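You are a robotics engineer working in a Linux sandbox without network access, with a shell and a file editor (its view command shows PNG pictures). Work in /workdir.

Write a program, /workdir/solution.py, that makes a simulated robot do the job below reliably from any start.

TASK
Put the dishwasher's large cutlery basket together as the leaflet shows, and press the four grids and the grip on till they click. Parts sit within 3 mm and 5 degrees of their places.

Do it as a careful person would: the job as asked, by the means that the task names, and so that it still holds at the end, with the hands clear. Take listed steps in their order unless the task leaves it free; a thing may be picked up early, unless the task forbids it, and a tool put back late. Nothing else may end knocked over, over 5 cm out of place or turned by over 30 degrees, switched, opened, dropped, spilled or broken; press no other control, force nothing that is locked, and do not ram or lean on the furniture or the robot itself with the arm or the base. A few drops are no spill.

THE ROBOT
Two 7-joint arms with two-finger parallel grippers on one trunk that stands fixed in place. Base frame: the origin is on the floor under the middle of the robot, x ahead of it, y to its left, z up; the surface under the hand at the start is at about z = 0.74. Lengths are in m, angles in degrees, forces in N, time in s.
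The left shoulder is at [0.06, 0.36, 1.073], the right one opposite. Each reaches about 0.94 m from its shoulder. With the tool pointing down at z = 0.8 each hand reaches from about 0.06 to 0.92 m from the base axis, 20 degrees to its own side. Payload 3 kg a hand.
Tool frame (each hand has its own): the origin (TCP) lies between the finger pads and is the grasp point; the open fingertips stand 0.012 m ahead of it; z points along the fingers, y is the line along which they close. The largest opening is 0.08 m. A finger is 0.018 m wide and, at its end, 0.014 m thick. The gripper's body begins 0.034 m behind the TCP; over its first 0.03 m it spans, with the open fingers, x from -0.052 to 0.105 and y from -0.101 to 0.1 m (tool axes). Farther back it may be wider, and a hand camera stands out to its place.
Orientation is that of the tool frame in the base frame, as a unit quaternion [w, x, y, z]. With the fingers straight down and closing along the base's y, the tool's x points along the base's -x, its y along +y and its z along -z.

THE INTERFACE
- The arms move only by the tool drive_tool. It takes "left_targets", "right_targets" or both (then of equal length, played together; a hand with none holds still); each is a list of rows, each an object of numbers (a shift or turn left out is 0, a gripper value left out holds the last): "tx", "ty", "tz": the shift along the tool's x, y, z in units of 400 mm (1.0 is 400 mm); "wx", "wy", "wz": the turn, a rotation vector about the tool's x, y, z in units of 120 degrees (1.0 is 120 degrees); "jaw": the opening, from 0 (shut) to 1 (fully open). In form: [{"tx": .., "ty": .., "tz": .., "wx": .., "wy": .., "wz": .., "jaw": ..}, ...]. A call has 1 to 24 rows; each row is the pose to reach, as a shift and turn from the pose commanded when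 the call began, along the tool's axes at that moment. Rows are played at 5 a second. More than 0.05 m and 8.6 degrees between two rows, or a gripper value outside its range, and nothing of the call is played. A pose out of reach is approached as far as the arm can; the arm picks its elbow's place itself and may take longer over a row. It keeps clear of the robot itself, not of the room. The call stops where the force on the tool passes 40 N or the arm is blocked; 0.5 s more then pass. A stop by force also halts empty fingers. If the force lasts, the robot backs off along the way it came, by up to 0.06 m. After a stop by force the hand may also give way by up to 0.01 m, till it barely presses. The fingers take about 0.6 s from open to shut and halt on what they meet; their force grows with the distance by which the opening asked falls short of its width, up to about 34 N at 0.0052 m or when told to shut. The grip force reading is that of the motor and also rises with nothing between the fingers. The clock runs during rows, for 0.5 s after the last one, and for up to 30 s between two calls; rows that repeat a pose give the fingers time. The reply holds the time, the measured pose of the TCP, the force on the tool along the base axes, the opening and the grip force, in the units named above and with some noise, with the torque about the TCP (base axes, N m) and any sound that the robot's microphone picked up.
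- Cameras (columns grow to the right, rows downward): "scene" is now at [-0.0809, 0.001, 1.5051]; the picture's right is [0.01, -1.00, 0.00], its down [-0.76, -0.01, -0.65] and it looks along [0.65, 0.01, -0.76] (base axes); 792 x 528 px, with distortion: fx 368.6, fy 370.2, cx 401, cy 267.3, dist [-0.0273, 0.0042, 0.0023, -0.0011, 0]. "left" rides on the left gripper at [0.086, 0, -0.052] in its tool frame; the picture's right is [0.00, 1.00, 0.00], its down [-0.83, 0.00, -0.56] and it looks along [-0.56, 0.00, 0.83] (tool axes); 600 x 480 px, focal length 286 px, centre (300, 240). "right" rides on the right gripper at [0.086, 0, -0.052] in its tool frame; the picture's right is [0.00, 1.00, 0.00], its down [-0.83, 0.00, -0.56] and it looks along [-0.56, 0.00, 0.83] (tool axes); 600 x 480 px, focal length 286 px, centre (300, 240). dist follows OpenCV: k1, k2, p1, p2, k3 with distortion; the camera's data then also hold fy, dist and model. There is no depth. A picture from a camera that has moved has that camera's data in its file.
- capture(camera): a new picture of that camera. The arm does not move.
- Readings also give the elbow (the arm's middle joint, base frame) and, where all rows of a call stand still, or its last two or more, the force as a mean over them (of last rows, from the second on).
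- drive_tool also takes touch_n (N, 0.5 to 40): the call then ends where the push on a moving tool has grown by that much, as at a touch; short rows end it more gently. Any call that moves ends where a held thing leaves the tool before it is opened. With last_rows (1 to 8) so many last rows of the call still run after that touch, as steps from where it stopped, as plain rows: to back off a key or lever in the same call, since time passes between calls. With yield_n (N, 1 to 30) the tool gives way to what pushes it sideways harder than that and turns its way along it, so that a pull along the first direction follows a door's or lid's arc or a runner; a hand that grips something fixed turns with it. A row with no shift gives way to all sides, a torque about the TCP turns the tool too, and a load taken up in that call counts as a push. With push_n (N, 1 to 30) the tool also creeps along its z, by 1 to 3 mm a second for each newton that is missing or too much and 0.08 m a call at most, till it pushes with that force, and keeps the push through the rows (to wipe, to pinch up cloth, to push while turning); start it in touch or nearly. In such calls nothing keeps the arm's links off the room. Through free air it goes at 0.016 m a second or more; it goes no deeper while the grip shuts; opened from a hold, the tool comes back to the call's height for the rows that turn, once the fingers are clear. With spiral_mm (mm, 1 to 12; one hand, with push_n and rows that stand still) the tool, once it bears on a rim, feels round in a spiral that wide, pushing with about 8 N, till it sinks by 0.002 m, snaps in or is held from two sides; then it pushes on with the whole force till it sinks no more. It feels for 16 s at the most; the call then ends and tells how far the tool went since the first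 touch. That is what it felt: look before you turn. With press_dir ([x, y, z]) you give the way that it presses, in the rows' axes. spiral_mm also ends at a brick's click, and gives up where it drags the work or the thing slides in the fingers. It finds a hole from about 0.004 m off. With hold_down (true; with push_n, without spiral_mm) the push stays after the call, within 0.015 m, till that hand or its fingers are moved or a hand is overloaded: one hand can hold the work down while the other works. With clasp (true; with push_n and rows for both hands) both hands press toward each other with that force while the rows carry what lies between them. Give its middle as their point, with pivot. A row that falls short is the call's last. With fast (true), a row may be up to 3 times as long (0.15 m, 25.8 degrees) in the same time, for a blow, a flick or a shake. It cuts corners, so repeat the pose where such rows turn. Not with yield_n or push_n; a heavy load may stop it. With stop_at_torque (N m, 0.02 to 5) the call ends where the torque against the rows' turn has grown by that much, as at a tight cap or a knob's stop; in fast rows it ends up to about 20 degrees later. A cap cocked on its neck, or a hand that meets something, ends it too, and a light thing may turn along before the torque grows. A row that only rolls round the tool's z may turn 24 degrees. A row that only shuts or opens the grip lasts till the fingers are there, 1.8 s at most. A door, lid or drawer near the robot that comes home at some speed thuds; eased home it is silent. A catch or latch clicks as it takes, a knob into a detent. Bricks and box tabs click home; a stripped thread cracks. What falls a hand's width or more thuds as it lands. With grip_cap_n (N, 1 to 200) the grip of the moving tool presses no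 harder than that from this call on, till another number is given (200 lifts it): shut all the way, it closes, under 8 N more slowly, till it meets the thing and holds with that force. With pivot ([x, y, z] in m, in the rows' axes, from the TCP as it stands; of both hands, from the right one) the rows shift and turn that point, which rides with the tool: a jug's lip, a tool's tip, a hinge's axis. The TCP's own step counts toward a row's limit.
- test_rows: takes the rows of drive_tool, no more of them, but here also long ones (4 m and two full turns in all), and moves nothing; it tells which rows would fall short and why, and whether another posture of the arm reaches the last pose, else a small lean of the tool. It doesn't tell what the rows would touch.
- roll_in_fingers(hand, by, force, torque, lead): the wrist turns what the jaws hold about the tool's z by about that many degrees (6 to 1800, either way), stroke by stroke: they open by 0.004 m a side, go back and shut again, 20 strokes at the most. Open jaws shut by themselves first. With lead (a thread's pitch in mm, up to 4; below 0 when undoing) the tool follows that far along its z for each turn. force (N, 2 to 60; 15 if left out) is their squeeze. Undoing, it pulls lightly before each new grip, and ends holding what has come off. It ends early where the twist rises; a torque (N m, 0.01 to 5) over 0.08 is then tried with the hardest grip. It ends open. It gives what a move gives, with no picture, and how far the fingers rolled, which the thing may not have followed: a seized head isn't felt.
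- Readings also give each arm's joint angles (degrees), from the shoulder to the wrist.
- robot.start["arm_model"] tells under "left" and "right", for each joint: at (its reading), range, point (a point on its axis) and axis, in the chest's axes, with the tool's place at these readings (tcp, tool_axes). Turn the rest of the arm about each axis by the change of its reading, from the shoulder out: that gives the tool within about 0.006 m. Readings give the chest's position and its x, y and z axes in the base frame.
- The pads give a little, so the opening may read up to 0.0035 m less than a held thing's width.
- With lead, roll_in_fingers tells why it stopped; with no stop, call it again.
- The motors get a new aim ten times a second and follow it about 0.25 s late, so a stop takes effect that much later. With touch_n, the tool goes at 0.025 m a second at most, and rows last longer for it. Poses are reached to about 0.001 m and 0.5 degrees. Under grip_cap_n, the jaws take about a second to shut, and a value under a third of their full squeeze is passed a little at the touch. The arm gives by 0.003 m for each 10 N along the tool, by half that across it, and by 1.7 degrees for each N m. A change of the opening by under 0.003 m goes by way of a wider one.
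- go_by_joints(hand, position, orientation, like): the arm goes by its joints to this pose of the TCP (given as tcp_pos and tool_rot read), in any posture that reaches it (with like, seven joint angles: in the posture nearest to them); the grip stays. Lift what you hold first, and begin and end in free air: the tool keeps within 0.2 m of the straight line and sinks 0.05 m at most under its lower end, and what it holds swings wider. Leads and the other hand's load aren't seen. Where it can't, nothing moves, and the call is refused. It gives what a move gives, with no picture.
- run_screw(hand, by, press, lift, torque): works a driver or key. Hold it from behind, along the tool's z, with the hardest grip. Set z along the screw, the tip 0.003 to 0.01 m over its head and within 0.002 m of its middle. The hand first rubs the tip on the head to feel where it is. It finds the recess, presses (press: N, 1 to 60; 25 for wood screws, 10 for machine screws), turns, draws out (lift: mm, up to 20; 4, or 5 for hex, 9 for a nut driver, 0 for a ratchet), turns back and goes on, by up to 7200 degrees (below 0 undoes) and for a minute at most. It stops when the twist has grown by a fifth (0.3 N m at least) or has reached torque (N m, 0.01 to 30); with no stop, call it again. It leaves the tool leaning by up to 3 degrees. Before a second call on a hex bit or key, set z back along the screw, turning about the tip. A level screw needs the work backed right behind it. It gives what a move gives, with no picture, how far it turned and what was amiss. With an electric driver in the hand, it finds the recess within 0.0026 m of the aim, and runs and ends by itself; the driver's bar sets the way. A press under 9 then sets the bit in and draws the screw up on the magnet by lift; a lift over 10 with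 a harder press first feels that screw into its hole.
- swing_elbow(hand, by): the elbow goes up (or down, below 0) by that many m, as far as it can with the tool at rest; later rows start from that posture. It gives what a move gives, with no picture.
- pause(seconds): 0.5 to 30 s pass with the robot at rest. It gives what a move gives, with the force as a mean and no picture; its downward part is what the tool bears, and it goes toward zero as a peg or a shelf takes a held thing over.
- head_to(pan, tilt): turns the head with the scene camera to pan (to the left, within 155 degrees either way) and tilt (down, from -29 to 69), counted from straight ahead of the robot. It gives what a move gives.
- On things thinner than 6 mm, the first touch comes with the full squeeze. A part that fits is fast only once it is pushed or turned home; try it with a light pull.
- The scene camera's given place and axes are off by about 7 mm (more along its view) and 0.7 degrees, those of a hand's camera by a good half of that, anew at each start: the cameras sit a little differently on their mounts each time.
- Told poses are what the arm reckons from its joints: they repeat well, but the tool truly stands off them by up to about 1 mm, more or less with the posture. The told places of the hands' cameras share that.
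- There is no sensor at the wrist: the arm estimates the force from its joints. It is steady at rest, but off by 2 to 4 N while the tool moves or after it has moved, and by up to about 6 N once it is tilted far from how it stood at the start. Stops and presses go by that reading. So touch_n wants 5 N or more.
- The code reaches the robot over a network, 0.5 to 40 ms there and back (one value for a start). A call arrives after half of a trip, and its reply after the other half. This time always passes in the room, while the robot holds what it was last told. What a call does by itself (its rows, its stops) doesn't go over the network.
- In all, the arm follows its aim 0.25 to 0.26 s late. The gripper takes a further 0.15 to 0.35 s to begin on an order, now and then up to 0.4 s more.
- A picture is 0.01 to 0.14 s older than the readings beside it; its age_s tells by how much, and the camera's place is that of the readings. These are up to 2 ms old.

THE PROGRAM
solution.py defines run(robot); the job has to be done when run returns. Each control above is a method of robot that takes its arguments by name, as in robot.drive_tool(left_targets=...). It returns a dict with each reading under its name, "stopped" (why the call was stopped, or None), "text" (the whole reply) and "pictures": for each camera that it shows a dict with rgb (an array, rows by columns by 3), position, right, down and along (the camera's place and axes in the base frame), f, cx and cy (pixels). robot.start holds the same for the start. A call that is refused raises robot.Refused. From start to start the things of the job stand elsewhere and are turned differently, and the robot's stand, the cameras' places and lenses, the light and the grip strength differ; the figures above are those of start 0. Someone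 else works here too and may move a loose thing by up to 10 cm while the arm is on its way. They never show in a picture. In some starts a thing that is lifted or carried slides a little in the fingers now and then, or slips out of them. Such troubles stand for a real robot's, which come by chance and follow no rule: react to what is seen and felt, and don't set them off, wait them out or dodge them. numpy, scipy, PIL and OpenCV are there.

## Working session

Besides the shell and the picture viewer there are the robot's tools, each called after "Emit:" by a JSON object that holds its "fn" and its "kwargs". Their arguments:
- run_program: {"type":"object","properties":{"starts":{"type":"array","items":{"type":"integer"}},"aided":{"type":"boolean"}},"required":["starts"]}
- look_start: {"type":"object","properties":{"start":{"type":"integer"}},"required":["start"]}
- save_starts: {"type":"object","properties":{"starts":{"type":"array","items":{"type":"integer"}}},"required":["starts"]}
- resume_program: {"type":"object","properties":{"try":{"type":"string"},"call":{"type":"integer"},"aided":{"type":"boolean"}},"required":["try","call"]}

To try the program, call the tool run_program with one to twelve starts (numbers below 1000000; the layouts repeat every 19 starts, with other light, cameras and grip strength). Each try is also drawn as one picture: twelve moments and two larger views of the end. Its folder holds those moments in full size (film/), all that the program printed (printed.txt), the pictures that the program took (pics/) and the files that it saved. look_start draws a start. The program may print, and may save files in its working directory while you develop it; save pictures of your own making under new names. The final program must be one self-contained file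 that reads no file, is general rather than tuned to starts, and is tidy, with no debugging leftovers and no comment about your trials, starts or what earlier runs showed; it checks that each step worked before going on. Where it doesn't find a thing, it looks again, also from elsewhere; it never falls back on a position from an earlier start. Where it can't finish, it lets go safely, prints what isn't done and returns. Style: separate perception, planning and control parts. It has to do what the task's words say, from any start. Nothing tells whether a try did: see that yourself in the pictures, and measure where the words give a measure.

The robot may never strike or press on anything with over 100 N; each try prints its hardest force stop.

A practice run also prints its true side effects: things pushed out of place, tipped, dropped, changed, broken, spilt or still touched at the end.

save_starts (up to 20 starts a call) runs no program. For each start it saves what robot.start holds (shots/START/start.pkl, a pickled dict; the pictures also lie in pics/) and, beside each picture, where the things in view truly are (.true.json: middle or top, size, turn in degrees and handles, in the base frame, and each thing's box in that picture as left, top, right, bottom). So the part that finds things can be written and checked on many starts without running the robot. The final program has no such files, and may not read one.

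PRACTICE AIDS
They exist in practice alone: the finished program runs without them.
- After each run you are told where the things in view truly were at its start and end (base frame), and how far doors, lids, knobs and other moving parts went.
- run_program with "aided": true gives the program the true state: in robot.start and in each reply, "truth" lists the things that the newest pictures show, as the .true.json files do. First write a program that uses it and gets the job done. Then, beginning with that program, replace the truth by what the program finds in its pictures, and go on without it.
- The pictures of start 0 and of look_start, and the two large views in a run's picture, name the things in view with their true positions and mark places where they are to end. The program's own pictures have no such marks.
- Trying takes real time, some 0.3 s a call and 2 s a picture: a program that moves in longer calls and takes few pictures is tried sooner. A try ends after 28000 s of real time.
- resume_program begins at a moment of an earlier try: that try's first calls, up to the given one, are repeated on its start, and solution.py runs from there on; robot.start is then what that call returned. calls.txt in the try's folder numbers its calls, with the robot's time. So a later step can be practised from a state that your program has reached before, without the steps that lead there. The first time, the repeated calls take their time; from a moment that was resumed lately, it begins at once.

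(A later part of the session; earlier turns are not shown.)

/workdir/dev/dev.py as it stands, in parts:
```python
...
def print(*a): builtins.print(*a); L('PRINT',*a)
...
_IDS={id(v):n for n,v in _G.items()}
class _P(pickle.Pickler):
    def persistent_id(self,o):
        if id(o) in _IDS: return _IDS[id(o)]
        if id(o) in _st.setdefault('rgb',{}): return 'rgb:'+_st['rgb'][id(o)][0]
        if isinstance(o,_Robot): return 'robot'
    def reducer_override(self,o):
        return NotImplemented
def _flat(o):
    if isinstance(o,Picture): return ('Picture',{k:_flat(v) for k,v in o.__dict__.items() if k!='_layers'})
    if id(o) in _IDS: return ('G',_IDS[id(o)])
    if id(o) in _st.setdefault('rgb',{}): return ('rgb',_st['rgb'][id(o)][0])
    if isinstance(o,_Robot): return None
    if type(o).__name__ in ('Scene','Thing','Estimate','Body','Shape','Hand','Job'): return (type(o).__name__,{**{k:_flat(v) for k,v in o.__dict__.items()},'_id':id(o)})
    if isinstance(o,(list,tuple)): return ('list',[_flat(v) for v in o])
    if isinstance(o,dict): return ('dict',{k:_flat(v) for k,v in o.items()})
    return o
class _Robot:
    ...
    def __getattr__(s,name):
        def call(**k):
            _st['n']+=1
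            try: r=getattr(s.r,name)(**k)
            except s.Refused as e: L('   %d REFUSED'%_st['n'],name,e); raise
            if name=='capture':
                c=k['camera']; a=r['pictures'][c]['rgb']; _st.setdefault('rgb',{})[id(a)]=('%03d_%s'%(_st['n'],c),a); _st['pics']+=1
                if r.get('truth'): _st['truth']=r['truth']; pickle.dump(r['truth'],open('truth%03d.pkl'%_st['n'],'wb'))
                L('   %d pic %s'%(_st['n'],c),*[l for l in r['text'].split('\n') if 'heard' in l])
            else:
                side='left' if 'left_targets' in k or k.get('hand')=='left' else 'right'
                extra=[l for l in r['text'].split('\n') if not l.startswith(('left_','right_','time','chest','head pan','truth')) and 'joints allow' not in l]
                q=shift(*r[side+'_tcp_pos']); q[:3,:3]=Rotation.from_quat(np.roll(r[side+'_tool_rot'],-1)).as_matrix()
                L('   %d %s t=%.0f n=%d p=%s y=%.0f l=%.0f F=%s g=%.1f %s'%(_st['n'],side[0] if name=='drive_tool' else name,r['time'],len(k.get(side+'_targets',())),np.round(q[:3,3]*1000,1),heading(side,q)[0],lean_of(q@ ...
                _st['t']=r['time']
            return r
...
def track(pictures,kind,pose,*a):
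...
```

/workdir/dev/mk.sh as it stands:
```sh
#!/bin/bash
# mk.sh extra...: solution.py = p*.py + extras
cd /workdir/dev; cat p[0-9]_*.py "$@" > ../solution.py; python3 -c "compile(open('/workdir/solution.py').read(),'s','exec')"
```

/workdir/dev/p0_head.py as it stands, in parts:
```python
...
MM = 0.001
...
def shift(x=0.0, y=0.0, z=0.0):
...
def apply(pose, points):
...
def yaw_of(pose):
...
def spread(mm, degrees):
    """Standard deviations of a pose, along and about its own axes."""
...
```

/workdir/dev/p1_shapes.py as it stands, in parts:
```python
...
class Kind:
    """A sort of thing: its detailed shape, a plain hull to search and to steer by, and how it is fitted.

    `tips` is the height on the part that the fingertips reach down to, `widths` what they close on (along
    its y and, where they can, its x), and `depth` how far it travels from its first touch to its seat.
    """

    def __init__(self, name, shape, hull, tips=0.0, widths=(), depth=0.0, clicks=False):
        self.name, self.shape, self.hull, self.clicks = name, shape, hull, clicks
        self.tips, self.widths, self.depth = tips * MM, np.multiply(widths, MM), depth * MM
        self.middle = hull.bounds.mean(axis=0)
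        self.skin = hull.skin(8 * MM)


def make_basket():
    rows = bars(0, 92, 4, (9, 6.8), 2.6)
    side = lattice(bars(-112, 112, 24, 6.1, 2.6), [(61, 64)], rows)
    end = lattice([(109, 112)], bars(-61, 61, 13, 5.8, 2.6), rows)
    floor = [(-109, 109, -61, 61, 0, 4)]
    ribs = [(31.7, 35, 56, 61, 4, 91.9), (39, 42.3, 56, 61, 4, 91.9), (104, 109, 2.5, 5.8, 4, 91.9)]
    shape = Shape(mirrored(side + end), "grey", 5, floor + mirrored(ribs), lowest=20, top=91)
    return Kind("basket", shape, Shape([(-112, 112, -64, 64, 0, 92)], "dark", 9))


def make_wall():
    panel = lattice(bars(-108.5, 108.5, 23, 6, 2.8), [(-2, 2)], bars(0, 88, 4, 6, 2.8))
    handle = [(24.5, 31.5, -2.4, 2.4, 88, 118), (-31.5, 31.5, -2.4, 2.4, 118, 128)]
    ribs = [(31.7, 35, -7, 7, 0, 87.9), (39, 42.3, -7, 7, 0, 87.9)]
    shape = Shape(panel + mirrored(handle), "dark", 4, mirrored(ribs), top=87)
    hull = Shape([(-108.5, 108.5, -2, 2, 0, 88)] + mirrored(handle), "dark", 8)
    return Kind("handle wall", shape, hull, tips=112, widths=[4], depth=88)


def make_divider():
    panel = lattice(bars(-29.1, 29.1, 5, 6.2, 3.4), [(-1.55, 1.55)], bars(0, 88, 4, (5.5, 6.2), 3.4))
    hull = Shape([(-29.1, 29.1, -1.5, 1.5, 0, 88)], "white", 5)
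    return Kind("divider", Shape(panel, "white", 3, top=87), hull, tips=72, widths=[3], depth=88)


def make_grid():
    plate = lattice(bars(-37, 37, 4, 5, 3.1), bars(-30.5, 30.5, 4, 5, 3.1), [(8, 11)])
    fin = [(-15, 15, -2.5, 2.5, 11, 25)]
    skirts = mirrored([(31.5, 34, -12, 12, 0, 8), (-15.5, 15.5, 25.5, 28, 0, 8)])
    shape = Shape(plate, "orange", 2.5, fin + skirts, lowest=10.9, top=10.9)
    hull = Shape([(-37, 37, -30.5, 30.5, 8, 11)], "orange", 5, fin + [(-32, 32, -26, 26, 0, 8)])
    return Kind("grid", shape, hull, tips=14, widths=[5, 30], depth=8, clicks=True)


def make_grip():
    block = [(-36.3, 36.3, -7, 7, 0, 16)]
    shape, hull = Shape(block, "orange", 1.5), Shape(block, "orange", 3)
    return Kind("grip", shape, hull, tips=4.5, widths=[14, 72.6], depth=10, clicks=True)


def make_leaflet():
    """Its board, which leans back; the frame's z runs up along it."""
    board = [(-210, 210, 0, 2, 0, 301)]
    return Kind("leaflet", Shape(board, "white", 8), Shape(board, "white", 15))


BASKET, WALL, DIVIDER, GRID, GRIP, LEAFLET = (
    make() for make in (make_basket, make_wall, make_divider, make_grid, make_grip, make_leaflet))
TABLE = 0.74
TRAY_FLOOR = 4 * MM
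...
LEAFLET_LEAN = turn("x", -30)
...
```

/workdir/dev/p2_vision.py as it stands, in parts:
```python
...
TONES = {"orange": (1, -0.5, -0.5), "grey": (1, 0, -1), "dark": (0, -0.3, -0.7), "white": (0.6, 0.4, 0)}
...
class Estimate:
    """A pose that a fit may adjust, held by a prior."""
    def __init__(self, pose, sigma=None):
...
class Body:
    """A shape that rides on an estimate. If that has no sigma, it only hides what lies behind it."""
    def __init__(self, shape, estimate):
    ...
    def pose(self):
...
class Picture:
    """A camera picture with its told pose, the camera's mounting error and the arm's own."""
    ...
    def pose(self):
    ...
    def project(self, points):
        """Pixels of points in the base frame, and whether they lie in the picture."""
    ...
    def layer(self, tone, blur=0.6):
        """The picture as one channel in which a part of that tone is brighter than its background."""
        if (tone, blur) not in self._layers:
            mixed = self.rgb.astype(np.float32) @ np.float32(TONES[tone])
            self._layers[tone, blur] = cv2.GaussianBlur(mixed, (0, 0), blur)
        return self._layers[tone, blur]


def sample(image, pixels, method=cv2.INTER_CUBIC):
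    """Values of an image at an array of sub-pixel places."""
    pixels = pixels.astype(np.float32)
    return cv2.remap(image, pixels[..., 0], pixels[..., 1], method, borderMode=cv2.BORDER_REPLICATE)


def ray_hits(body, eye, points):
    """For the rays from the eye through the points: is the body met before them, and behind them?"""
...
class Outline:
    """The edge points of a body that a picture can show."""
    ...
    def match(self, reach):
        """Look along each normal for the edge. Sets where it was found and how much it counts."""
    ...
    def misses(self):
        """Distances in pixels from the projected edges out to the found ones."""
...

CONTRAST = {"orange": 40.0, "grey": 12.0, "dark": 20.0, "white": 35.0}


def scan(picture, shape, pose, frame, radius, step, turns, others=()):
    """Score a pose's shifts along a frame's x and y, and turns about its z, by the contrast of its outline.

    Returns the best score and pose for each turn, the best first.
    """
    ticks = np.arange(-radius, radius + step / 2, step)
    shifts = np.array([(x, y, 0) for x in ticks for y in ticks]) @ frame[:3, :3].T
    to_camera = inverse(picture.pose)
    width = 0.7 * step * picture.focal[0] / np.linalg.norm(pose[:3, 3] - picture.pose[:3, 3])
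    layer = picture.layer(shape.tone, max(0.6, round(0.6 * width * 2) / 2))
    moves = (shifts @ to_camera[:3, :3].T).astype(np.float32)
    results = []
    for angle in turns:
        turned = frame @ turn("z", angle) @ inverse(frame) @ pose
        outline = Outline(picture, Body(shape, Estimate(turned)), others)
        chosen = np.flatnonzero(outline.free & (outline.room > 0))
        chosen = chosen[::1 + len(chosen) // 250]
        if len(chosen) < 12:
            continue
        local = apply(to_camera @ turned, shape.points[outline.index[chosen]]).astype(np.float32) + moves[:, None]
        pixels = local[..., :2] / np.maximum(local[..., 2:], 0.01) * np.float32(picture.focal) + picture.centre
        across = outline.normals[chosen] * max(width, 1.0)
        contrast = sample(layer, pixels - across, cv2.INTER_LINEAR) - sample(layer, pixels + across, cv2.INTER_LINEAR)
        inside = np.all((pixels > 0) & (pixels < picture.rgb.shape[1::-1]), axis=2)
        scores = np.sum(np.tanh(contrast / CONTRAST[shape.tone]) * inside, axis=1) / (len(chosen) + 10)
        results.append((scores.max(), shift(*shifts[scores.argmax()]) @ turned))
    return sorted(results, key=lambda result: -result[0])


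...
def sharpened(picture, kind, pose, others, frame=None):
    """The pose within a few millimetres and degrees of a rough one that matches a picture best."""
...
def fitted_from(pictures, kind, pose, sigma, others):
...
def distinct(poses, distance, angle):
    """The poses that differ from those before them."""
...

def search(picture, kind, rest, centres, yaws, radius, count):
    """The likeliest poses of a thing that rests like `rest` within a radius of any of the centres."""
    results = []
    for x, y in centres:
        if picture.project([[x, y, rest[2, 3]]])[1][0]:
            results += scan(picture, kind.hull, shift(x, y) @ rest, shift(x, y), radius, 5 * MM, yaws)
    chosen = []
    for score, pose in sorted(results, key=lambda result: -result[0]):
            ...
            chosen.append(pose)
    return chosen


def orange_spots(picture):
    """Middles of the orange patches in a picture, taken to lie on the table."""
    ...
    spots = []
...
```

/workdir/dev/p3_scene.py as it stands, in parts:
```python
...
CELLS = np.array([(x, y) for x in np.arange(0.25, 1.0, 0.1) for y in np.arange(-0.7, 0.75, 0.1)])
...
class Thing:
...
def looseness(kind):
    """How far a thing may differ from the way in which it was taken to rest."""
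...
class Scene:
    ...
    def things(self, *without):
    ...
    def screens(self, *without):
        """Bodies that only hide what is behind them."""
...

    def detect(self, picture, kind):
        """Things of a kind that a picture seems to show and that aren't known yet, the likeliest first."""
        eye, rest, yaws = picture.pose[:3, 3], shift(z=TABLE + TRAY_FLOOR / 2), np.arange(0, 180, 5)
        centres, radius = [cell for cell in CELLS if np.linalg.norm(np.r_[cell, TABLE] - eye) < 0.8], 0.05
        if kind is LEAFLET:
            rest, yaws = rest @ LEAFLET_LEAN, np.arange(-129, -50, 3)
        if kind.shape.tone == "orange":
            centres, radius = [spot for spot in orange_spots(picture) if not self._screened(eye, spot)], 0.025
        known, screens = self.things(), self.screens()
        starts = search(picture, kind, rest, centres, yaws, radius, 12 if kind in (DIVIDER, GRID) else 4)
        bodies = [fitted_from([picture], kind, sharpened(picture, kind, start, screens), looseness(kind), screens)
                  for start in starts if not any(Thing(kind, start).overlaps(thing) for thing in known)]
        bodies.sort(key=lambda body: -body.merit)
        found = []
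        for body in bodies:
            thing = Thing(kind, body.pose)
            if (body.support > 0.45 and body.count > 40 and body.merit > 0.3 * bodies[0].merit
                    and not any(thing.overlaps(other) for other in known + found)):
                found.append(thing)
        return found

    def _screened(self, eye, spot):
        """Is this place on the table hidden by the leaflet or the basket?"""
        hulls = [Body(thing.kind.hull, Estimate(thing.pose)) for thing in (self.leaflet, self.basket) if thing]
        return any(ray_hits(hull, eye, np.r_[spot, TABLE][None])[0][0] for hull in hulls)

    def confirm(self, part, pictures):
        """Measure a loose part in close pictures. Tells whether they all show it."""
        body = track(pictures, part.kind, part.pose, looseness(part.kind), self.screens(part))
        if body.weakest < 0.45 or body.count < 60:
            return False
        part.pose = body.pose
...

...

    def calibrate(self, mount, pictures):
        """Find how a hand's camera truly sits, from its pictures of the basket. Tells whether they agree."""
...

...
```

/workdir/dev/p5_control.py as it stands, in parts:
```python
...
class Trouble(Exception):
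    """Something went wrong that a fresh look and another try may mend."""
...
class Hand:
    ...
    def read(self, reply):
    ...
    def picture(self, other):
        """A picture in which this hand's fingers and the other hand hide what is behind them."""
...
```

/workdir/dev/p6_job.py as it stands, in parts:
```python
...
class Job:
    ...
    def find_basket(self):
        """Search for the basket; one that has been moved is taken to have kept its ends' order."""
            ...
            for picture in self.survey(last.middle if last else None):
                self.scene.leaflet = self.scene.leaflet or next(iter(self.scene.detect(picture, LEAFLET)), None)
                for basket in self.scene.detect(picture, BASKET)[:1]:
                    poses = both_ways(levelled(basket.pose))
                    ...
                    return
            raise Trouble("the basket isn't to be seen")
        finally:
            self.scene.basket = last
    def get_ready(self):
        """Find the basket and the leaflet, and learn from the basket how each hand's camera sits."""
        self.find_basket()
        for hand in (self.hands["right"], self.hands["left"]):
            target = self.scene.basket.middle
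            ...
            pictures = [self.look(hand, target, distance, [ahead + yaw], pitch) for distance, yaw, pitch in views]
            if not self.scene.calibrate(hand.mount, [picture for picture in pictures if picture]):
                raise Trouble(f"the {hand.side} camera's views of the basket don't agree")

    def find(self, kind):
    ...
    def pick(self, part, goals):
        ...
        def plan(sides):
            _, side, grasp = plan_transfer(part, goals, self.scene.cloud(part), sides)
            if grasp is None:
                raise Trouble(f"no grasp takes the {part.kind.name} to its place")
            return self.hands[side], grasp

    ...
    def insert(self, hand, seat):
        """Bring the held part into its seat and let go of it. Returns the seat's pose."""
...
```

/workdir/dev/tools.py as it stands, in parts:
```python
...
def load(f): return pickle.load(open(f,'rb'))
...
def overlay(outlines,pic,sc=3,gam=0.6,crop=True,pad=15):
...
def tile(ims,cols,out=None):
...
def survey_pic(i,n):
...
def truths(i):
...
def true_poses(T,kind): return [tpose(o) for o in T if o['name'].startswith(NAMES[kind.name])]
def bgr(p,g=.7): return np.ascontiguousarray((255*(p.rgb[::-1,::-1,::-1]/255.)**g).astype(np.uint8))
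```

```bash
cd /workdir/dev; cat >> tools.py <<'E'
def snap(path):
    """load a snapshot made by dev.py"""
    path=path if path.startswith('/') else glob.glob('/workdir/runs/'+path+'*')[0]
    d=os.path.dirname(path); seen={}
    def un(o):
        if not isinstance(o,tuple): return o
        t,v=o
        if t=='G': return eval(v)
        if t=='rgb': return np.ascontiguousarray(cv2.imread(d+'/pics/'+v+'.png')[...,::-1])
        if t=='list': return [un(x) for x in v]
        if t=='dict': return {k:un(x) for k,x in v.items()}
        if v.get('_id') in seen: return seen[v['_id']]
        x=object.__new__(globals()[t])
        if '_id' in v: seen[v['_id']]=x
        x.__dict__.update({k:un(y) for k,y in v.items()})
        if t=='Picture': x._layers={}
        return x
    return un(load(path))
def show(pics,bodies,out,sc=2,cols=2,crop=True):
    outs=[]
    for p in pics:
        for b in bodies:
            if getattr(b,'show',True):
                o=Outline(p,b,bodies); o.match(1.5); o.left_over=o.misses(); outs.append(o)
    tile([overlay(outs,p,sc,crop=crop) for p in pics],cols,out)
E
ls ../runs/012_start0/pics | head -8; cat > /tmp/q.py <<'E'
import sys; sys.path.insert(0,'/workdir/dev')
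from tools import *
ims=[]
for n in ('021','023'):
    _,S,p,k=snap('012_start0/s'+n); ims.append(bgr(p))
    eye=p.pose[:3,3]; cs=[c for c in CELLS if np.linalg.norm(np.r_[c,TABLE]-eye)<.8]
    for st in search(p,k,shift(z=.742),cs,np.arange(0,180,5),.05,12):
        b=fitted_from([p],k,sharpened(p,k,st,S.screens()),looseness(k),S.screens()); print(n,st[:2,3]*1000,round(yaw_of(st)),b.pose[:3,3]*1000,round(yaw_of(b.pose),1),'%.2f %d'%(b.support,b.count))
tile(ims,2,'a')
E
python3 /tmp/q.py
```

```text
000_left.json
000_left.png
000_right.json
000_right.png
000_scene.json
000_scene.png
002_right.json
002_right.png
021 [950.  70.] 20 [945.65  67.85 739.97] 18.3 0.25 8
021 [985.  50.] 25 [983.36  49.65 741.18] 24.7 1.00 3
021 [925.  70.] 30 [928.43  63.68 742.15] 34.6 0.20 24
021 [955. 650.] 165 [958.57 645.72 742.37] 165.3 0.35 38
021 [965. 730.] 145 [960.69 720.21 742.35] 150.8 0.22 26
021 [855. 485.] 5 [860.82 485.17 741.9 ] 7.5 0.39 45
021 [945. 605.] 20 [949.12 606.51 740.91] 20.3 0.81 57
021 [810. 300.] 170 [815.49 298.5  741.92] 169.5 0.33 38
021 [705. 320.] 170 [706.92 318.64 741.45] 170.1 0.26 30
021 [1000.  745.] 140 [993.76 743.53 742.32] 140.7 0.16 16
021 [970. 550.] 25 [965.88 550.67 740.85] 25.9 0.32 75
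021 [1000.  650.] 115 [999.66 654.9  745.15] 119.6 0.23 28[ WARN:0@8.076] global loadsave.cpp:275 findDecoder imread_('/workdir/runs/012_start0/pics/023_left.png'): can't open/read file: check file path/integrity
Traceback (most recent call last):
  File "/tmp/q.py", line 5, in <module>
    _,S,p,k=snap('012_start0/s'+n); ims.append(bgr(p))
            ~~~~^^^^^^^^^^^^^^^^^^
  File "/workdir/dev/tools.py", line 104, in snap
    return un(load(path))
  File "/workdir/dev/tools.py", line 96, in un
    if t=='list': return [un(x) for x in v]
                          ~~^^^
  File "/workdir/dev/tools.py", line 101, in un
    x.__dict__.update({k:un(y) for k,y in v.items()})
                         ~~^^^
  File "/workdir/dev/tools.py", line 95, in un
    if t=='rgb': return np.ascontiguousarray(cv2.imread(d+'/pics/'+v+'.png')[...,::-1])
                                             ~~~~~~~~~~~~~~~~~~~~~~~~~~~~~~~^^^^^^^^^^
TypeError: 'NoneType' object is not subscriptable
```

View /workdir/pics/a.png

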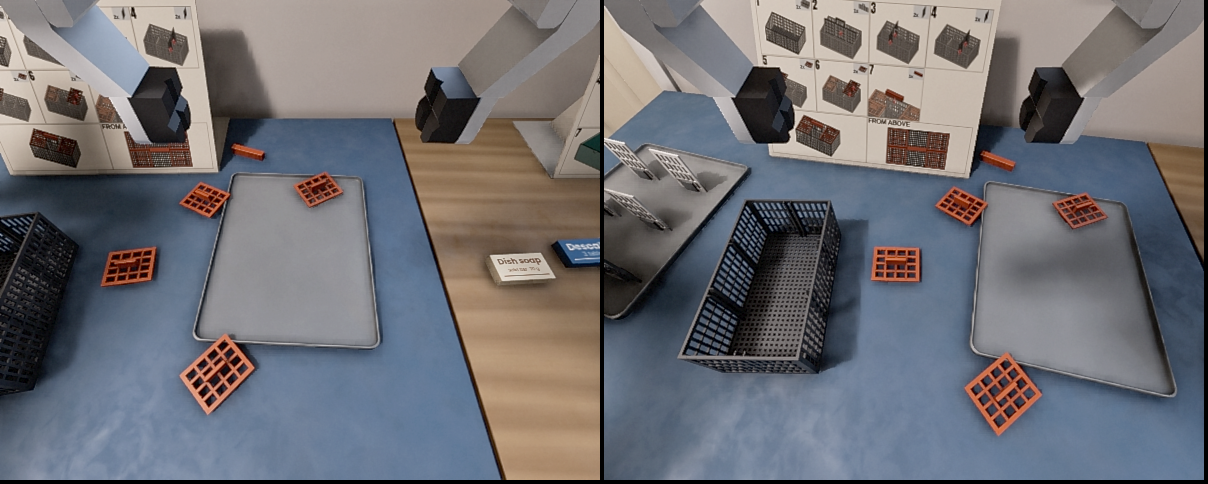

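```bash
cd /workdir/runs/012_start0; ls pics | grep png | tr '\n' ' '; cat calls.txt | tail -8; python3 -c "
import cv2
a=cv2.imread('pics/021_left.png')[::-1,::-1]; cv2.imwrite('/workdir/pics/a.png',a)"
```

```text
000_left.png 000_right.png 000_scene.png 002_right.png 005_right.png 007_right.png 010_right.png 012_right.png 015_left.png 019_left.png 021_left.png 024_left.png 027_left.png 030_left.png 18 41.2 s drive_tool
19 41.2 s capture
20 46.4 s drive_tool
21 46.4 s capture
22 54.9 s drive_tool
23 55.0 s capture
24 62.6 s drive_tool
25 63.5 s drive_tool
```

View /workdir/pics/a.png

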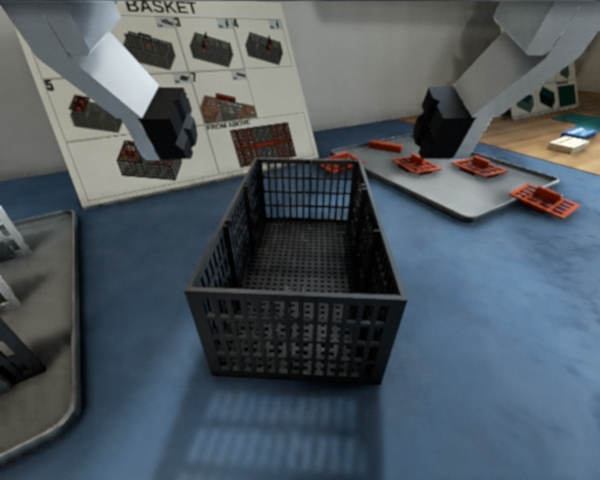

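```bash
cd /workdir/dev; python3 - <<'E'
s=open('dev.py').read()
s=s.replace("_st['pics']+=1\n","_st['pics']+=1; cv2.imwrite('c%03d_%s.png'%(_st['n'],c),a[...,::-1],[cv2.IMWRITE_PNG_COMPRESSION,1])\n")
i=s.index('class _P(');j=s.index('def _flat')
s=s[:i]+s[j:]
open('dev.py','w').write(s)
s=open('tools.py').read()
s=s.replace("d+'/pics/'+v+'.png'","d+'/c'+v+'.png'")
open('tools.py','w').write(s)
E
cd ../runs/012_start0; cp pics/027_left.png c021_left.png; cp pics/030_left.png c023_left.png; python3 /tmp/q.py
```

```text
021 [945. 140.] 15 [944.41 139.07 742.  ] 15.5 0.38 3
021 [1000.  735.] 80 [1005.73  739.25  741.69] 82.5 0.40 4
021 [940.  85.] 125 [940.  85. 742.] 125.0 0.00 0
021 [595. -45.] 55 [601.17 -54.01 742.02] 59.3 0.77 70
021 [1000.   80.] 90 [1000.   80.  742.] 90.0 0.00 0
021 [980.  80.] 75 [980.  80. 742.] 75.0 0.00 0
021 [715. -60.] 145 [719.63 -65.03 743.56] 140.5 0.29 31
021 [910.  75.] 110 [910.  75. 742.] 110.0 0.00 0
021 [990.  50.] 20 [990.  50. 742.] 20.0 0.00 0
021 [420. 100.] 50 [415.13  93.6  741.56] 49.7 0.44 51
021 [895. 680.] 25 [894.96 684.2  742.11] 27.8 0.97 60
021 [560.  45.] 145 [560.64  52.89 740.  ] 143.6 0.32 48
023 [930. 260.] 0 [934.28 259.18 742.34] 0.2 0.72 117
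023 [ 955. -105.] 95 [ 955. -105.  742.] 95.0 0.00 0
023 [700. 650.] 65 [696.83 644.28 741.13] 66.1 0.34 55
023 [ 970. -125.] 85 [ 970. -125.  742.] 85.0 0.00 0
023 [895. 260.] 0 [898.88 259.07 741.62] 0.4 0.67 137
023 [990. 665.] 100 [993.91 670.72 742.14] 100.1 0.32 45
023 [600.  35.] 145 [603.    34.25 742.43] 145.3 0.27 6
023 [975. -95.] 110 [975. -95. 742.] 110.0 0.00 0
023 [970.  -0.] 95 [970.  -0. 742.] 95.0 0.00 0
023 [475. 450.] 95 [473.1  455.95 741.96] 92.6 0.17 21
023 [975. 245.] 0 [974.35 245.71 741.59] -0.4 1.00 19
023 [640.  50.] 135 [635.85  49.08 741.5 ] 133.5 0.23 36
```

View /workdir/pics/a.png

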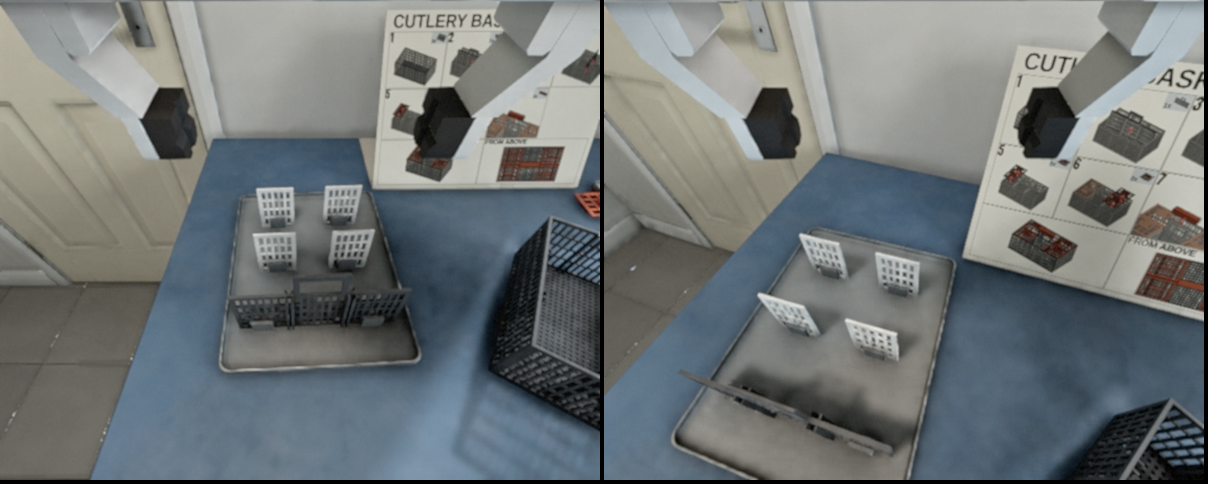

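```bash
cd /workdir/dev; cat > t_rank.py <<'E'
from tools import *
import copy
_layer=Picture.layer
def layer(self,tone,blur=.6):
    if tone.startswith('busy'):
        if (tone,blur) not in self._layers:
            g=np.log(_layer(self,'white',.6)+20); hp=np.abs(g-cv2.GaussianBlur(g,(0,0),1.5))
            e=cv2.morphologyEx(hp,cv2.MORPH_CLOSE,np.ones((5,5))); e=cv2.morphologyEx(e,cv2.MORPH_OPEN,np.ones((7,7)))
            e=np.minimum(e,.08)*500
            if tone=='busy2': e=e+_layer(self,'dark',.6)
            self._layers[tone,blur]=cv2.GaussianBlur(e,(0,0),blur)
        return self._layers[tone,blur]
    return _layer(self,tone,blur)
Picture.layer=layer; CONTRAST.update(busy=15.,busy2=25.)
def rank(p,kind,true,tone,S):
    hull=copy.copy(kind.hull); hull.tone=tone; eye=p.pose[:3,3]; res=[]
    for c in CELLS:
        if np.linalg.norm(np.r_[c,TABLE]-eye)<.7 and p.project([[*c,TABLE]])[1][0]: res+=scan(p,hull,shift(*c,.742),shift(*c),.05,.005,np.arange(0,180,5))
    hulls=[Body(t.kind.hull,Estimate(t.pose)) for t in S.things()]
    ch=[]
    for s,q in sorted(res,key=lambda r:-r[0]):
        m=apply(q,kind.middle)
        if any(ray_hits(h,eye,m[None])[0][0] for h in hulls): continue
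        if all(np.linalg.norm((q-o)[:3,3])>.02 for o in ch):
            ch.append(q)
            if np.linalg.norm((q-true)[:2,3])<.012 and abs((yaw_of(q)-yaw_of(true)+90)%180-90)<6: return '%d(%.2f)'%(len(ch),s)
            if len(ch)>40: break
    return '--'
for a in sys.argv[1:]:
    if a=='x':
        _,S,p,k=snap('012_start0/s021'); i=0; T=truths(0)
        cv2.imwrite('/workdir/pics/a.png',np.hstack([p.layer('busy')*5,p.layer('busy2')*1.5+200])[::-1,::-1].clip(0,255))
    else:
        i=int(a); T=truths(i); p=survey_pic(i,'l0'); S=Scene(); S.basket=Thing(BASKET,true_poses(T,BASKET)[0]); S.leaflet=Thing(LEAFLET,load('/workdir/dev/leaf/leaf%d.pkl'%i))
    print(a,*[rank(p,WALL,true_poses(T,WALL)[0],t,S) for t in ('dark','busy','busy2')],flush=True)
E
export OMP_NUM_THREADS=1; (python3 t_rank.py x 0 1 2 3 4 5 6 7 8 > /tmp/a.txt 2>&1 &  python3 t_rank.py 9 10 11 12 13 14 15 16 17 18 > /tmp/b.txt 2>&1; wait); cat /tmp/a.txt /tmp/b.txt
```

```text
[ WARN:0@1.005] global loadsave.cpp:1063 imwrite_ Unsupported depth image for selected encoder is fallbacked to CV_8U.
x 5(0.37) 1(0.45) 1(0.46)
0 1(0.54) 1(0.46) 1(0.63)
1 1(0.71) 1(0.42) 1(0.74)
2 3(0.55) 2(0.44) 2(0.62)
3 1(0.73) 1(0.52) 1(0.77)
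4 1(0.61) 1(0.46) 1(0.68)
5 1(0.64) 3(0.34) 1(0.64)
6 1(0.67) 1(0.35) 1(0.70)
7 1(0.59) 1(0.37) 1(0.61)
8 1(0.82) 1(0.32) 1(0.81)
9 1(0.77) 1(0.34) 1(0.77)
10 1(0.75) 1(0.39) 1(0.77)
11 1(0.72) 2(0.38) 1(0.73)
12 1(0.83) 1(0.34) 1(0.82)
13 1(0.72) 1(0.39) 1(0.74)
14 1(0.72) 1(0.35) 1(0.70)
15 1(0.75) 1(0.40) 1(0.74)
16 -- 1(0.32) --
17 1(0.80) 1(0.55) 1(0.83)
18 1(0.64) 1(0.42) 1(0.69)
```

View /workdir/pics/a.png

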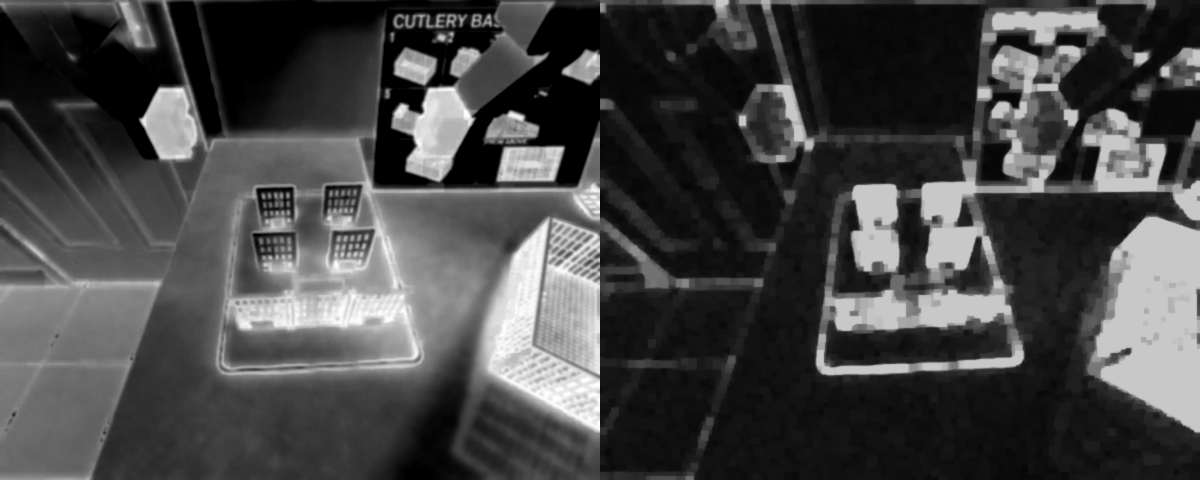

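```bash
cd /workdir/dev; python3 - <<'E'
s=open('p2_vision.py').read()
s=s.replace('''        """The picture as one channel in which a part of that tone is brighter than its background."""
        if (tone, blur) not in self._layers:
            mixed = self.rgb.astype(np.float32) @ np.float32(TONES[tone])
            self._layers[tone, blur] = cv2.GaussianBlur(mixed, (0, 0), blur)
        return self._layers[tone, blur]
''','''        """The picture as one channel in which a part of that tone is brighter than its background."""
        if (tone, blur) not in self._layers:
            mixed = self._busyness() if tone == "busy" else self.rgb.astype(np.float32) @ np.float32(TONES[tone])
            self._layers[tone, blur] = cv2.GaussianBlur(mixed, (0, 0), blur)
        return self._layers[tone, blur]

    def _busyness(self):
        """From 0 on plain surfaces to 40 on lattices."""
        shade = np.log(self.layer("white") + 20)
        ripple = np.abs(shade - cv2.GaussianBlur(shade, (0, 0), 1.5))
        ripple = cv2.morphologyEx(ripple, cv2.MORPH_CLOSE, np.ones((5, 5)))
        return np.minimum(500 * cv2.morphologyEx(ripple, cv2.MORPH_OPEN, np.ones((7, 7))), 40)
''')
s=s.replace('"white": 35.0}','"white": 35.0, "busy": 15.0}')
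s=s.replace("def scan(picture, shape, pose, frame, radius, step, turns, others=()):","def scan(picture, shape, pose, frame, radius, step, turns, others=(), tone=None):")
s=s.replace("    layer = picture.layer(shape.tone, max(0.6","    tone = tone or shape.tone\n    layer = picture.layer(tone, max(0.6").replace("CONTRAST[shape.tone]","CONTRAST[tone]")
i=s.index('def search(');j=s.index('def orange_spots')
s=s[:i]+'''def screened(picture, points, hulls):
    """Which points are hidden behind any of the hulls?"""
    points = np.atleast_2d(points)
    return np.any([ray_hits(hull, picture.pose[:3, 3], points)[0] for hull in hulls] + [np.zeros(len(points))], axis=0)


def search(picture, kind, rest, centres, yaws, radius, count, hulls, tone):
    """The likeliest poses of a thing that rests like `rest` within a radius of any of the centres."""
    results, chosen = [], []
    for x, y in centres:
        results += scan(picture, kind.hull, shift(x, y) @ rest, shift(x, y), radius, 5 * MM, yaws, tone=tone)
    for score, pose in sorted(results, key=lambda result: -result[0]):
        if score < 0.15 or len(chosen) == count:
            break
        if (all(np.linalg.norm((pose - other)[:3, 3]) > 0.02 for other in chosen)
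                and not screened(picture, apply(pose, kind.middle), hulls)[0]):
            chosen.append(pose)
    return chosen


def busy_cells(picture, cells, height, hulls):
    """The cells of the table, 0.1 m wide, over which a lattice shows at that height."""
    ticks = np.linspace(-0.045, 0.045, 7)
    spread_out = np.array([(x, y, TABLE + height) for x in ticks for y in ticks])
    chosen = []
    for cell in cells:
        points = spread_out + np.r_[cell, 0]
        pixels, inside = picture.project(points)
        busy = sample(picture.layer("busy", 3), pixels[None], cv2.INTER_LINEAR)[0] > 13
        if np.any(busy & inside & ~screened(picture, points, hulls)):
            chosen.append(cell)
    return chosen


'''+s[j:]
open('p2_vision.py','w').write(s)
s=open('p3_scene.py').read()
i=s.index('    def detect(');j=s.index('    def confirm')
s=s[:i]+'''    def detect(self, picture, kind):
        """Things of a kind that a picture seems to show and that aren't known yet, the likeliest first."""
        known, screens = self.things(), self.screens()
        starts = [start for start in self._candidates(picture, kind) if not any(map(Thing(kind, start).overlaps, known))]
        bodies = [fitted_from([picture], kind, sharpened(picture, kind, start, screens), looseness(kind), screens)
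                  for start in distinct(starts, 4 * MM, 4)]
        bodies.sort(key=lambda body: -body.merit)
        found = []
        for body in bodies:
            thing = Thing(kind, body.pose)
            if (body.support > 0.45 and body.count > kind.least and body.merit > 0.3 * bodies[0].merit
                    and not any(map(thing.overlaps, known + found))):
                found.append(thing)
        return found

    def _candidates(self, picture, kind):
        """Rough poses at which a picture may show a kind of thing."""
        hulls = [Body(thing.kind.hull, Estimate(thing.pose)) for thing in (self.leaflet, self.basket) if thing]
        rest, yaws = shift(z=TABLE + TRAY_FLOOR / 2), np.arange(0, 180, 5)
        places = np.c_[CELLS, np.full(len(CELLS), TABLE)]
        cells = CELLS[np.linalg.norm(places - picture.pose[:3, 3], axis=1) < 0.8]
        if kind is LEAFLET:
            cells = [cell for cell in cells if cell[0] > 0.6 and abs(cell[1]) < 0.4]
            return search(picture, kind, rest @ LEAFLET_LEAN, cells, np.arange(-129, -50, 3), 0.05, 4, hulls, "white")
        if kind.clicks:
            return search(picture, kind, rest, orange_spots(picture), yaws, 0.025, 10, hulls, "orange")
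        cells, count = busy_cells(picture, cells, 0.045, hulls), 10 if kind is DIVIDER else 3
        return [pose for tone in (kind.hull.tone, "busy")
                for pose in search(picture, kind, rest, cells, yaws, 0.05, count, hulls, tone)]

'''+s[j:]
open('p3_scene.py','w').write(s)
s=open('p1_shapes.py').read()
s=s.replace('''    `tips` is the height''','''    A picture has to bear out `least` of its edge points for it to count as found. `tips` is the height''')
s=s.replace("def __init__(self, name, shape, hull, tips=0.0,","def __init__(self, name, shape, hull, least, tips=0.0,")
s=s.replace("self.name, self.shape, self.hull, self.clicks = name, shape, hull, clicks","self.name, self.shape, self.hull, self.least, self.clicks = name, shape, hull, least, clicks")
s=s.replace('"dark", 9))','"dark", 9), 130)').replace("shape, hull, tips=112","shape, hull, 180, tips=112").replace("hull, tips=72","hull, 90, tips=72").replace("hull, tips=14","hull, 90, tips=14").replace("hull, tips=4.5","hull, 50, tips=4.5").replace('"white", 15))','"white", 15), 40)')
open('p1_shapes.py','w').write(s)
E
cat > t_det.py <<'E'
from tools import *
_ff=fitted_from; Q={}
def fitted_from(*a):
    b=_ff(*a); Q[id(b.pose)]=b; return b
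import tools; tools.fitted_from=fitted_from
for i in map(int,sys.argv[1:]):
    T=truths(i); S=Scene(); P={n:survey_pic(i,n) for n in ('r0','l0','r1')}; out=[]; t=time.time()
    for kind,n,N in ((LEAFLET,'r1',1),(BASKET,'r1',1),(WALL,'l0',1),(DIVIDER,'l0',4),(GRID,'r0',4),(GRIP,'r0',1)):
        f=S.detect(P[n],kind); tp=true_poses(T,kind) if kind is not LEAFLET else [load('/workdir/dev/leaf/leaf%d.pkl'%i)]
        txt=kind.name.split()[-1][:4]+':'
        for x in f[:N+1]:
            e=min(np.linalg.norm((x.pose-q)[:2,3])+.001*abs((yaw_of(x.pose)-yaw_of(q)+90)%180-90) for q in tp); b=Q[id(x.pose)]
            txt+=' %s%d/%d'%('' if e<.02 else 'X',b.support*100,b.count)
        out.append(txt)
        if kind is LEAFLET: S.leaflet=f[0] if f else None
        elif kind is BASKET: S.basket=f[0] if f else Thing(BASKET,tp[0])
        elif kind is GRID: S.loose=f[:N]
    print(i,'%.0fs'%(time.time()-t),*out,flush=True)
E
cat > par.sh <<'E'
#!/bin/bash
export OMP_NUM_THREADS=1 OPENBLAS_NUM_THREADS=1
(python3 $1 0 1 2 3 4 5 6 7 8 9 > /tmp/a.txt 2>&1 &  python3 $1 10 11 12 13 14 15 16 17 18 > /tmp/b.txt 2>&1; wait); cat /tmp/a.txt /tmp/b.txt
E
chmod +x par.sh; ./par.sh t_det.py
```

```text
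0 31s leaf: 100/81 X59/58 bask: 79/1007 wall: 49/439 divi: 83/312 80/287 78/282 82/201 grid: 100/388 100/204 98/201 grip: 91/124 X75/103
1 32s leaf: 100/86 bask: 90/1204 wall: 67/589 divi: 84/316 76/271 82/203 grid: 99/383 100/204 100/159 100/147 grip: 85/116
2 31s leaf: 90/82 bask: 84/490 wall: 48/318 divi: 84/315 81/300 80/277 78/280 grid: 98/384 98/336 98/239 grip: 97/133 X60/82
3 30s leaf: 89/83 bask: 93/907 wall: 62/521 divi: 77/288 77/286 79/186 78/186 grid: 99/299 100/204 100/204 100/204 grip: 97/132
4 33s leaf: X84/75 X53/56 bask: 48/310 wall: 56/399 divi: 83/299 83/255 69/246 grid: 97/375 100/204 98/201 grip: 94/128 X65/75
5 35s leaf: 100/84 X51/56 bask: 75/1021 wall: 71/589 divi: 78/289 88/256 85/250 90/210 X45/155 grid: 99/206 100/204 100/204 99/203 grip: 96/109
6 30s leaf: 100/111 bask: 86/794 wall: 78/695 divi: 86/233 73/271 79/225 84/196 grid: 99/383 99/279 100/204 99/202 grip: 91/124
7 31s leaf: 95/89 X58/65 bask: 71/684 wall: 71/607 divi: 75/280 75/280 83/201 78/185 grid: 100/290 100/204 99/203 100/114 grip: 100/116
8 29s leaf: 86/80 bask: 61/300 wall: 80/629 divi: 76/285 86/237 93/217 72/173 grid: 97/372 98/297 98/200 100/114 grip: 93/107
9 32s leaf: 100/78 X59/52 bask: 73/590 wall: 70/545 divi: 69/262 73/176 71/168 grid: 99/202 97/199 97/144 98/117 grip: 100/114
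10 30s leaf: 71/69 bask: 46/248 wall: 76/570 divi: 78/291 83/197 81/192 72/201 grid: 93/327 91/308 85/229 grip: 98/134 X84/115
11 33s leaf: 100/88 X55/62 bask: 55/721 wall: 72/630 divi: 92/276 80/294 95/236 78/279 grid: 96/370 97/333 96/197 100/147 grip: 87/94
12 34s leaf: 88/59 X51/41 bask: wall: 64/442 divi: 82/308 83/293 65/237 79/190 X83/113 grid: 99/300 99/203 99/118 grip: 91/124 X94/110
13 34s leaf: 95/86 X74/56 bask: 89/872 wall: 77/598 divi: 85/318 80/302 86/206 65/241 X87/111 grid: 99/276 100/204 100/204 99/203 grip: 100/92
14 37s leaf: 100/74 X80/54 bask: wall: 63/496 divi: 78/244 82/211 65/241 68/160 grid: 96/253 100/204 100/204 99/202 grip: 83/106
15 30s leaf: 100/77 X64/54 bask: 86/634 wall: 73/572 divi: 79/298 82/214 72/172 grid: 100/258 100/210 99/203 grip: 94/129
16 32s leaf: X98/86 bask: 70/853 wall: 66/479 divi: X63/236 X72/185 73/174 59/213 grid: 98/376 96/236 100/204 99/158 grip: 85/116
17 32s leaf: 98/77 X65/54 bask: 58/711 wall: 62/409 divi: 80/297 81/292 78/280 X92/190 69/240 grid: 97/262 84/227 96/192 98/156 grip: 93/127
18 33s leaf: 98/84 bask: 91/1083 wall: 82/718 divi: 91/269 94/251 74/264 72/261 grid: 100/330 100/204 100/204 100/111 grip: 92/126
```

```bash
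cd /workdir/dev; cat > /tmp/q.py <<'E'
import sys; sys.path.insert(0,'/workdir/dev')
from tools import *
ims=[]
for i,n,k in ((4,'r1',LEAFLET),(16,'r1',LEAFLET),(16,'l0',DIVIDER)):
    p=survey_pic(i,n); S=Scene(); f=S.detect(p,k)
    ref=[load('/workdir/dev/leaf/leaf%d.pkl'%i)] if k is LEAFLET else true_poses(truths(i),k)
    for q in ref: print('ref',q[:3,3]*1000,round(yaw_of(q)))
    for x in f: print(i,x.pose[:3,3]*1000,round(yaw_of(x.pose)))
    bs=[x.body() for x in f[:1 if k is LEAFLET else 5]]; outs=[Outline(p,b,bs) for b in bs]
    ims.append(overlay(outs,p,1,crop=False))
tile(ims,3,'a')
E
python3 /tmp/q.py
```

```text
ref [821.99  28.87 746.29] -90
4 [831.18  15.85 739.69] -81
4 [947.41  11.61 744.1 ] -87
ref [834.27 -29.93 746.62] -93
16 [815.51 -24.66 748.13] -91
ref [695. 397. 744.] -87
ref [701. 287. 744.] -87
ref [790. 402. 744.] -87
ref [796. 292. 744.] -87
16 [716.16 279.12 745.19] 90
16 [812.63 283.8  744.22] 90
16 [804.68 397.51 745.35] 93
16 [781.56 291.18 738.46] 95
```

View /workdir/pics/a.png

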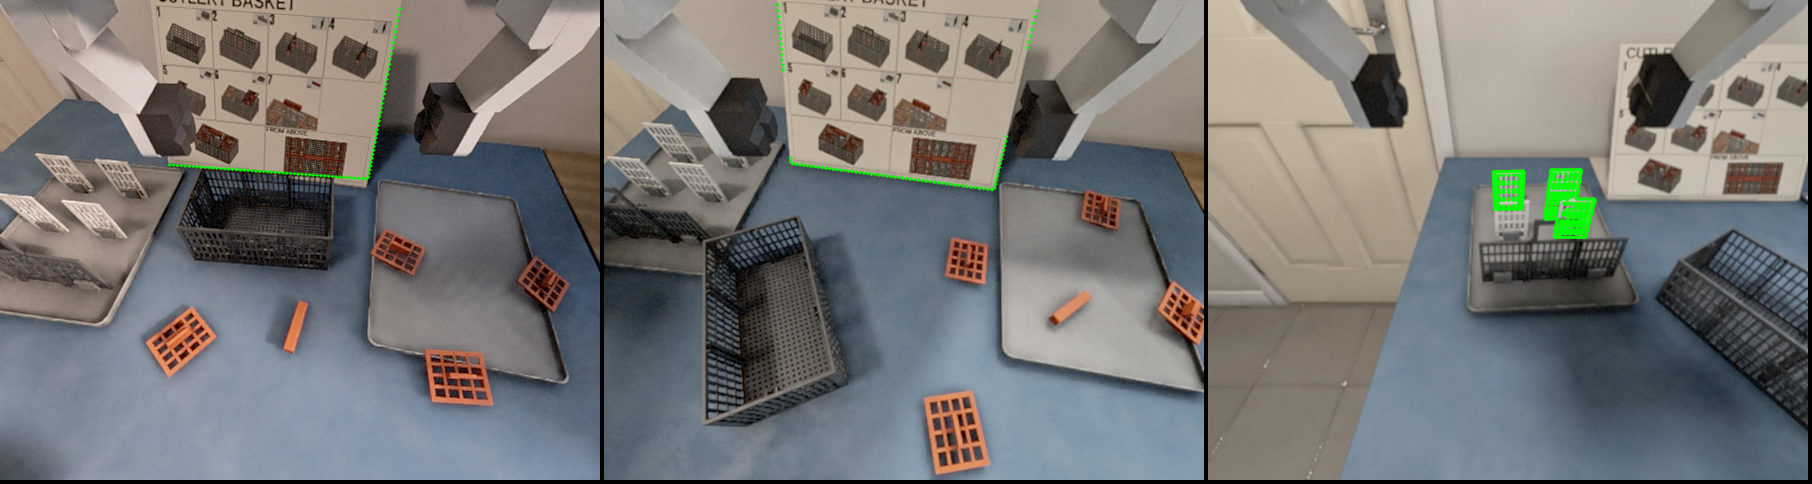

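```bash
cd /workdir/dev; python3 - <<'E'
s=open('p3_scene.py').read()
s=s.replace('''    def calibrate(self''','''    def measure_leaflet(self, pictures):
        """Place the leaflet, which the hands must not brush, as well as these pictures allow."""
        for picture in pictures:
            self.leaflet = self.leaflet or next(iter(self.detect(picture, LEAFLET)), None)
        if self.leaflet:
            sigma = spread((8, 8, 3), (0.5, 0.5, 3))
            self.leaflet.pose = track(pictures, LEAFLET, self.leaflet.pose, sigma, self.screens(self.leaflet)).pose

    def calibrate(self''')
open('p3_scene.py','w').write(s)
s=open('p6_job.py').read()
s=s.replace('''                self.scene.leaflet = self.scene.leaflet or next(iter(self.scene.detect(picture, LEAFLET)), None)
''','''                if self.scene.leaflet is None:
                    self.scene.measure_leaflet([picture])
''')
s=s.replace("                    return\n            raise Trouble(\"the basket isn't","                    return picture\n            raise Trouble(\"the basket isn't")
s=s.replace('''        self.find_basket()
        for hand in (self''','''        overviews = [self.find_basket()]
        for hand in (self''')
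s=s.replace('''            if not self.scene.calibrate(hand.mount, [picture for picture in pictures if picture]):
                raise Trouble(f"the {hand.side} camera's views of the basket don't agree")
''','''            pictures = [picture for picture in pictures if picture]
            if not self.scene.calibrate(hand.mount, pictures):
                raise Trouble(f"the {hand.side} camera's views of the basket don't agree")
            overviews.append(pictures[0])
        self.scene.measure_leaflet(overviews)
''')
s=s.replace('''            if grasp is None:
                raise''','''            if grasp is None:
                self.scene.loose.remove(part)
                raise''')
open('p6_job.py','w').write(s)
E
./mk.sh dev.py
```

```text
(no output)
```

Emit:
{"fn": "run_program", "kwargs": {"starts": [0], "aided": true}}

```text
start 0: the program ran to its end; ended at 659 s after 280 calls; force stops 0; side effects: none; picture: runs/013_start0/film.png
truly, at the start (base frame, m): large cutlery basket middle [0.533, 0.048, 0.786], turned -33.0 degrees; handle wall middle [0.534, 0.379, 0.808], turned -87.0 degrees; small divider middle [0.626, 0.439, 0.788], turned -87.0 degrees; small divider middle [0.631, 0.329, 0.788], turned -87.0 degrees; small divider middle [0.721, 0.444, 0.788], turned -87.0 degrees; small divider middle [0.726, 0.334, 0.788], turned -87.0 degrees; spoon grid middle [0.77, -0.174, 0.756], turned -93.0 degrees; spoon grid middle [0.688, -0.294, 0.756], turned 169.0 degrees; spoon grid middle [0.619, -0.386, 0.756], turned -7.0 degrees; spoon grid middle [0.489, -0.346, 0.756], turned 5.0 degrees; handle grip middle [0.799, -0.321, 0.752], turned 29.0 degrees; parts tray middle [0.677, -0.327, 0.746], turned -89.0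 degrees; parts tray middle [0.639, 0.385, 0.754], turned -87.0 degrees
truly, at the end (base frame, m): large cutlery basket middle [0.533, 0.052, 0.786], turned -33.0 degrees; handle wall middle [0.533, 0.051, 0.808], turned -33.0 degrees; small divider middle [0.485, 0.045, 0.788], turned -123.0 degrees; small divider middle [0.582, 0.058, 0.788], turned -124.0 degrees; small divider middle [0.519, 0.098, 0.788], turned -123.0 degrees; small divider middle [0.547, 0.005, 0.788], turned -123.0 degrees; spoon grid middle [0.454, 0.066, 0.838], turned -33.0 degrees; spoon grid middle [0.489, 0.118, 0.838], turned 147.0 degrees; spoon grid middle [0.578, -0.015, 0.838], turned 147.0 degrees; spoon grid middle [0.612, 0.038, 0.838], turned 147.0 degrees; handle grip middle [0.533, 0.051, 0.87], turned -33.0 degrees; dish soap bar middle [0.605, -0.7, 0.748], turned -87.0 degrees; parts tray middle [0.638, 0.385, 0.754], turned -87.0 degrees
Trying again: a handle wall isn't where it was.
Trying again: a handle wall isn't where it was.
Trying again: a handle wall isn't where it was.
Trying again: a handle wall isn't where it was.
Trying again: a handle wall isn't where it was.
Trying again: a handle wall isn't where it was.
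Trying again: a handle wall isn't where it was.
The basket is put together.
calls 280 pics 97 sim 660 real 951 cpu 217 blocked 0
```

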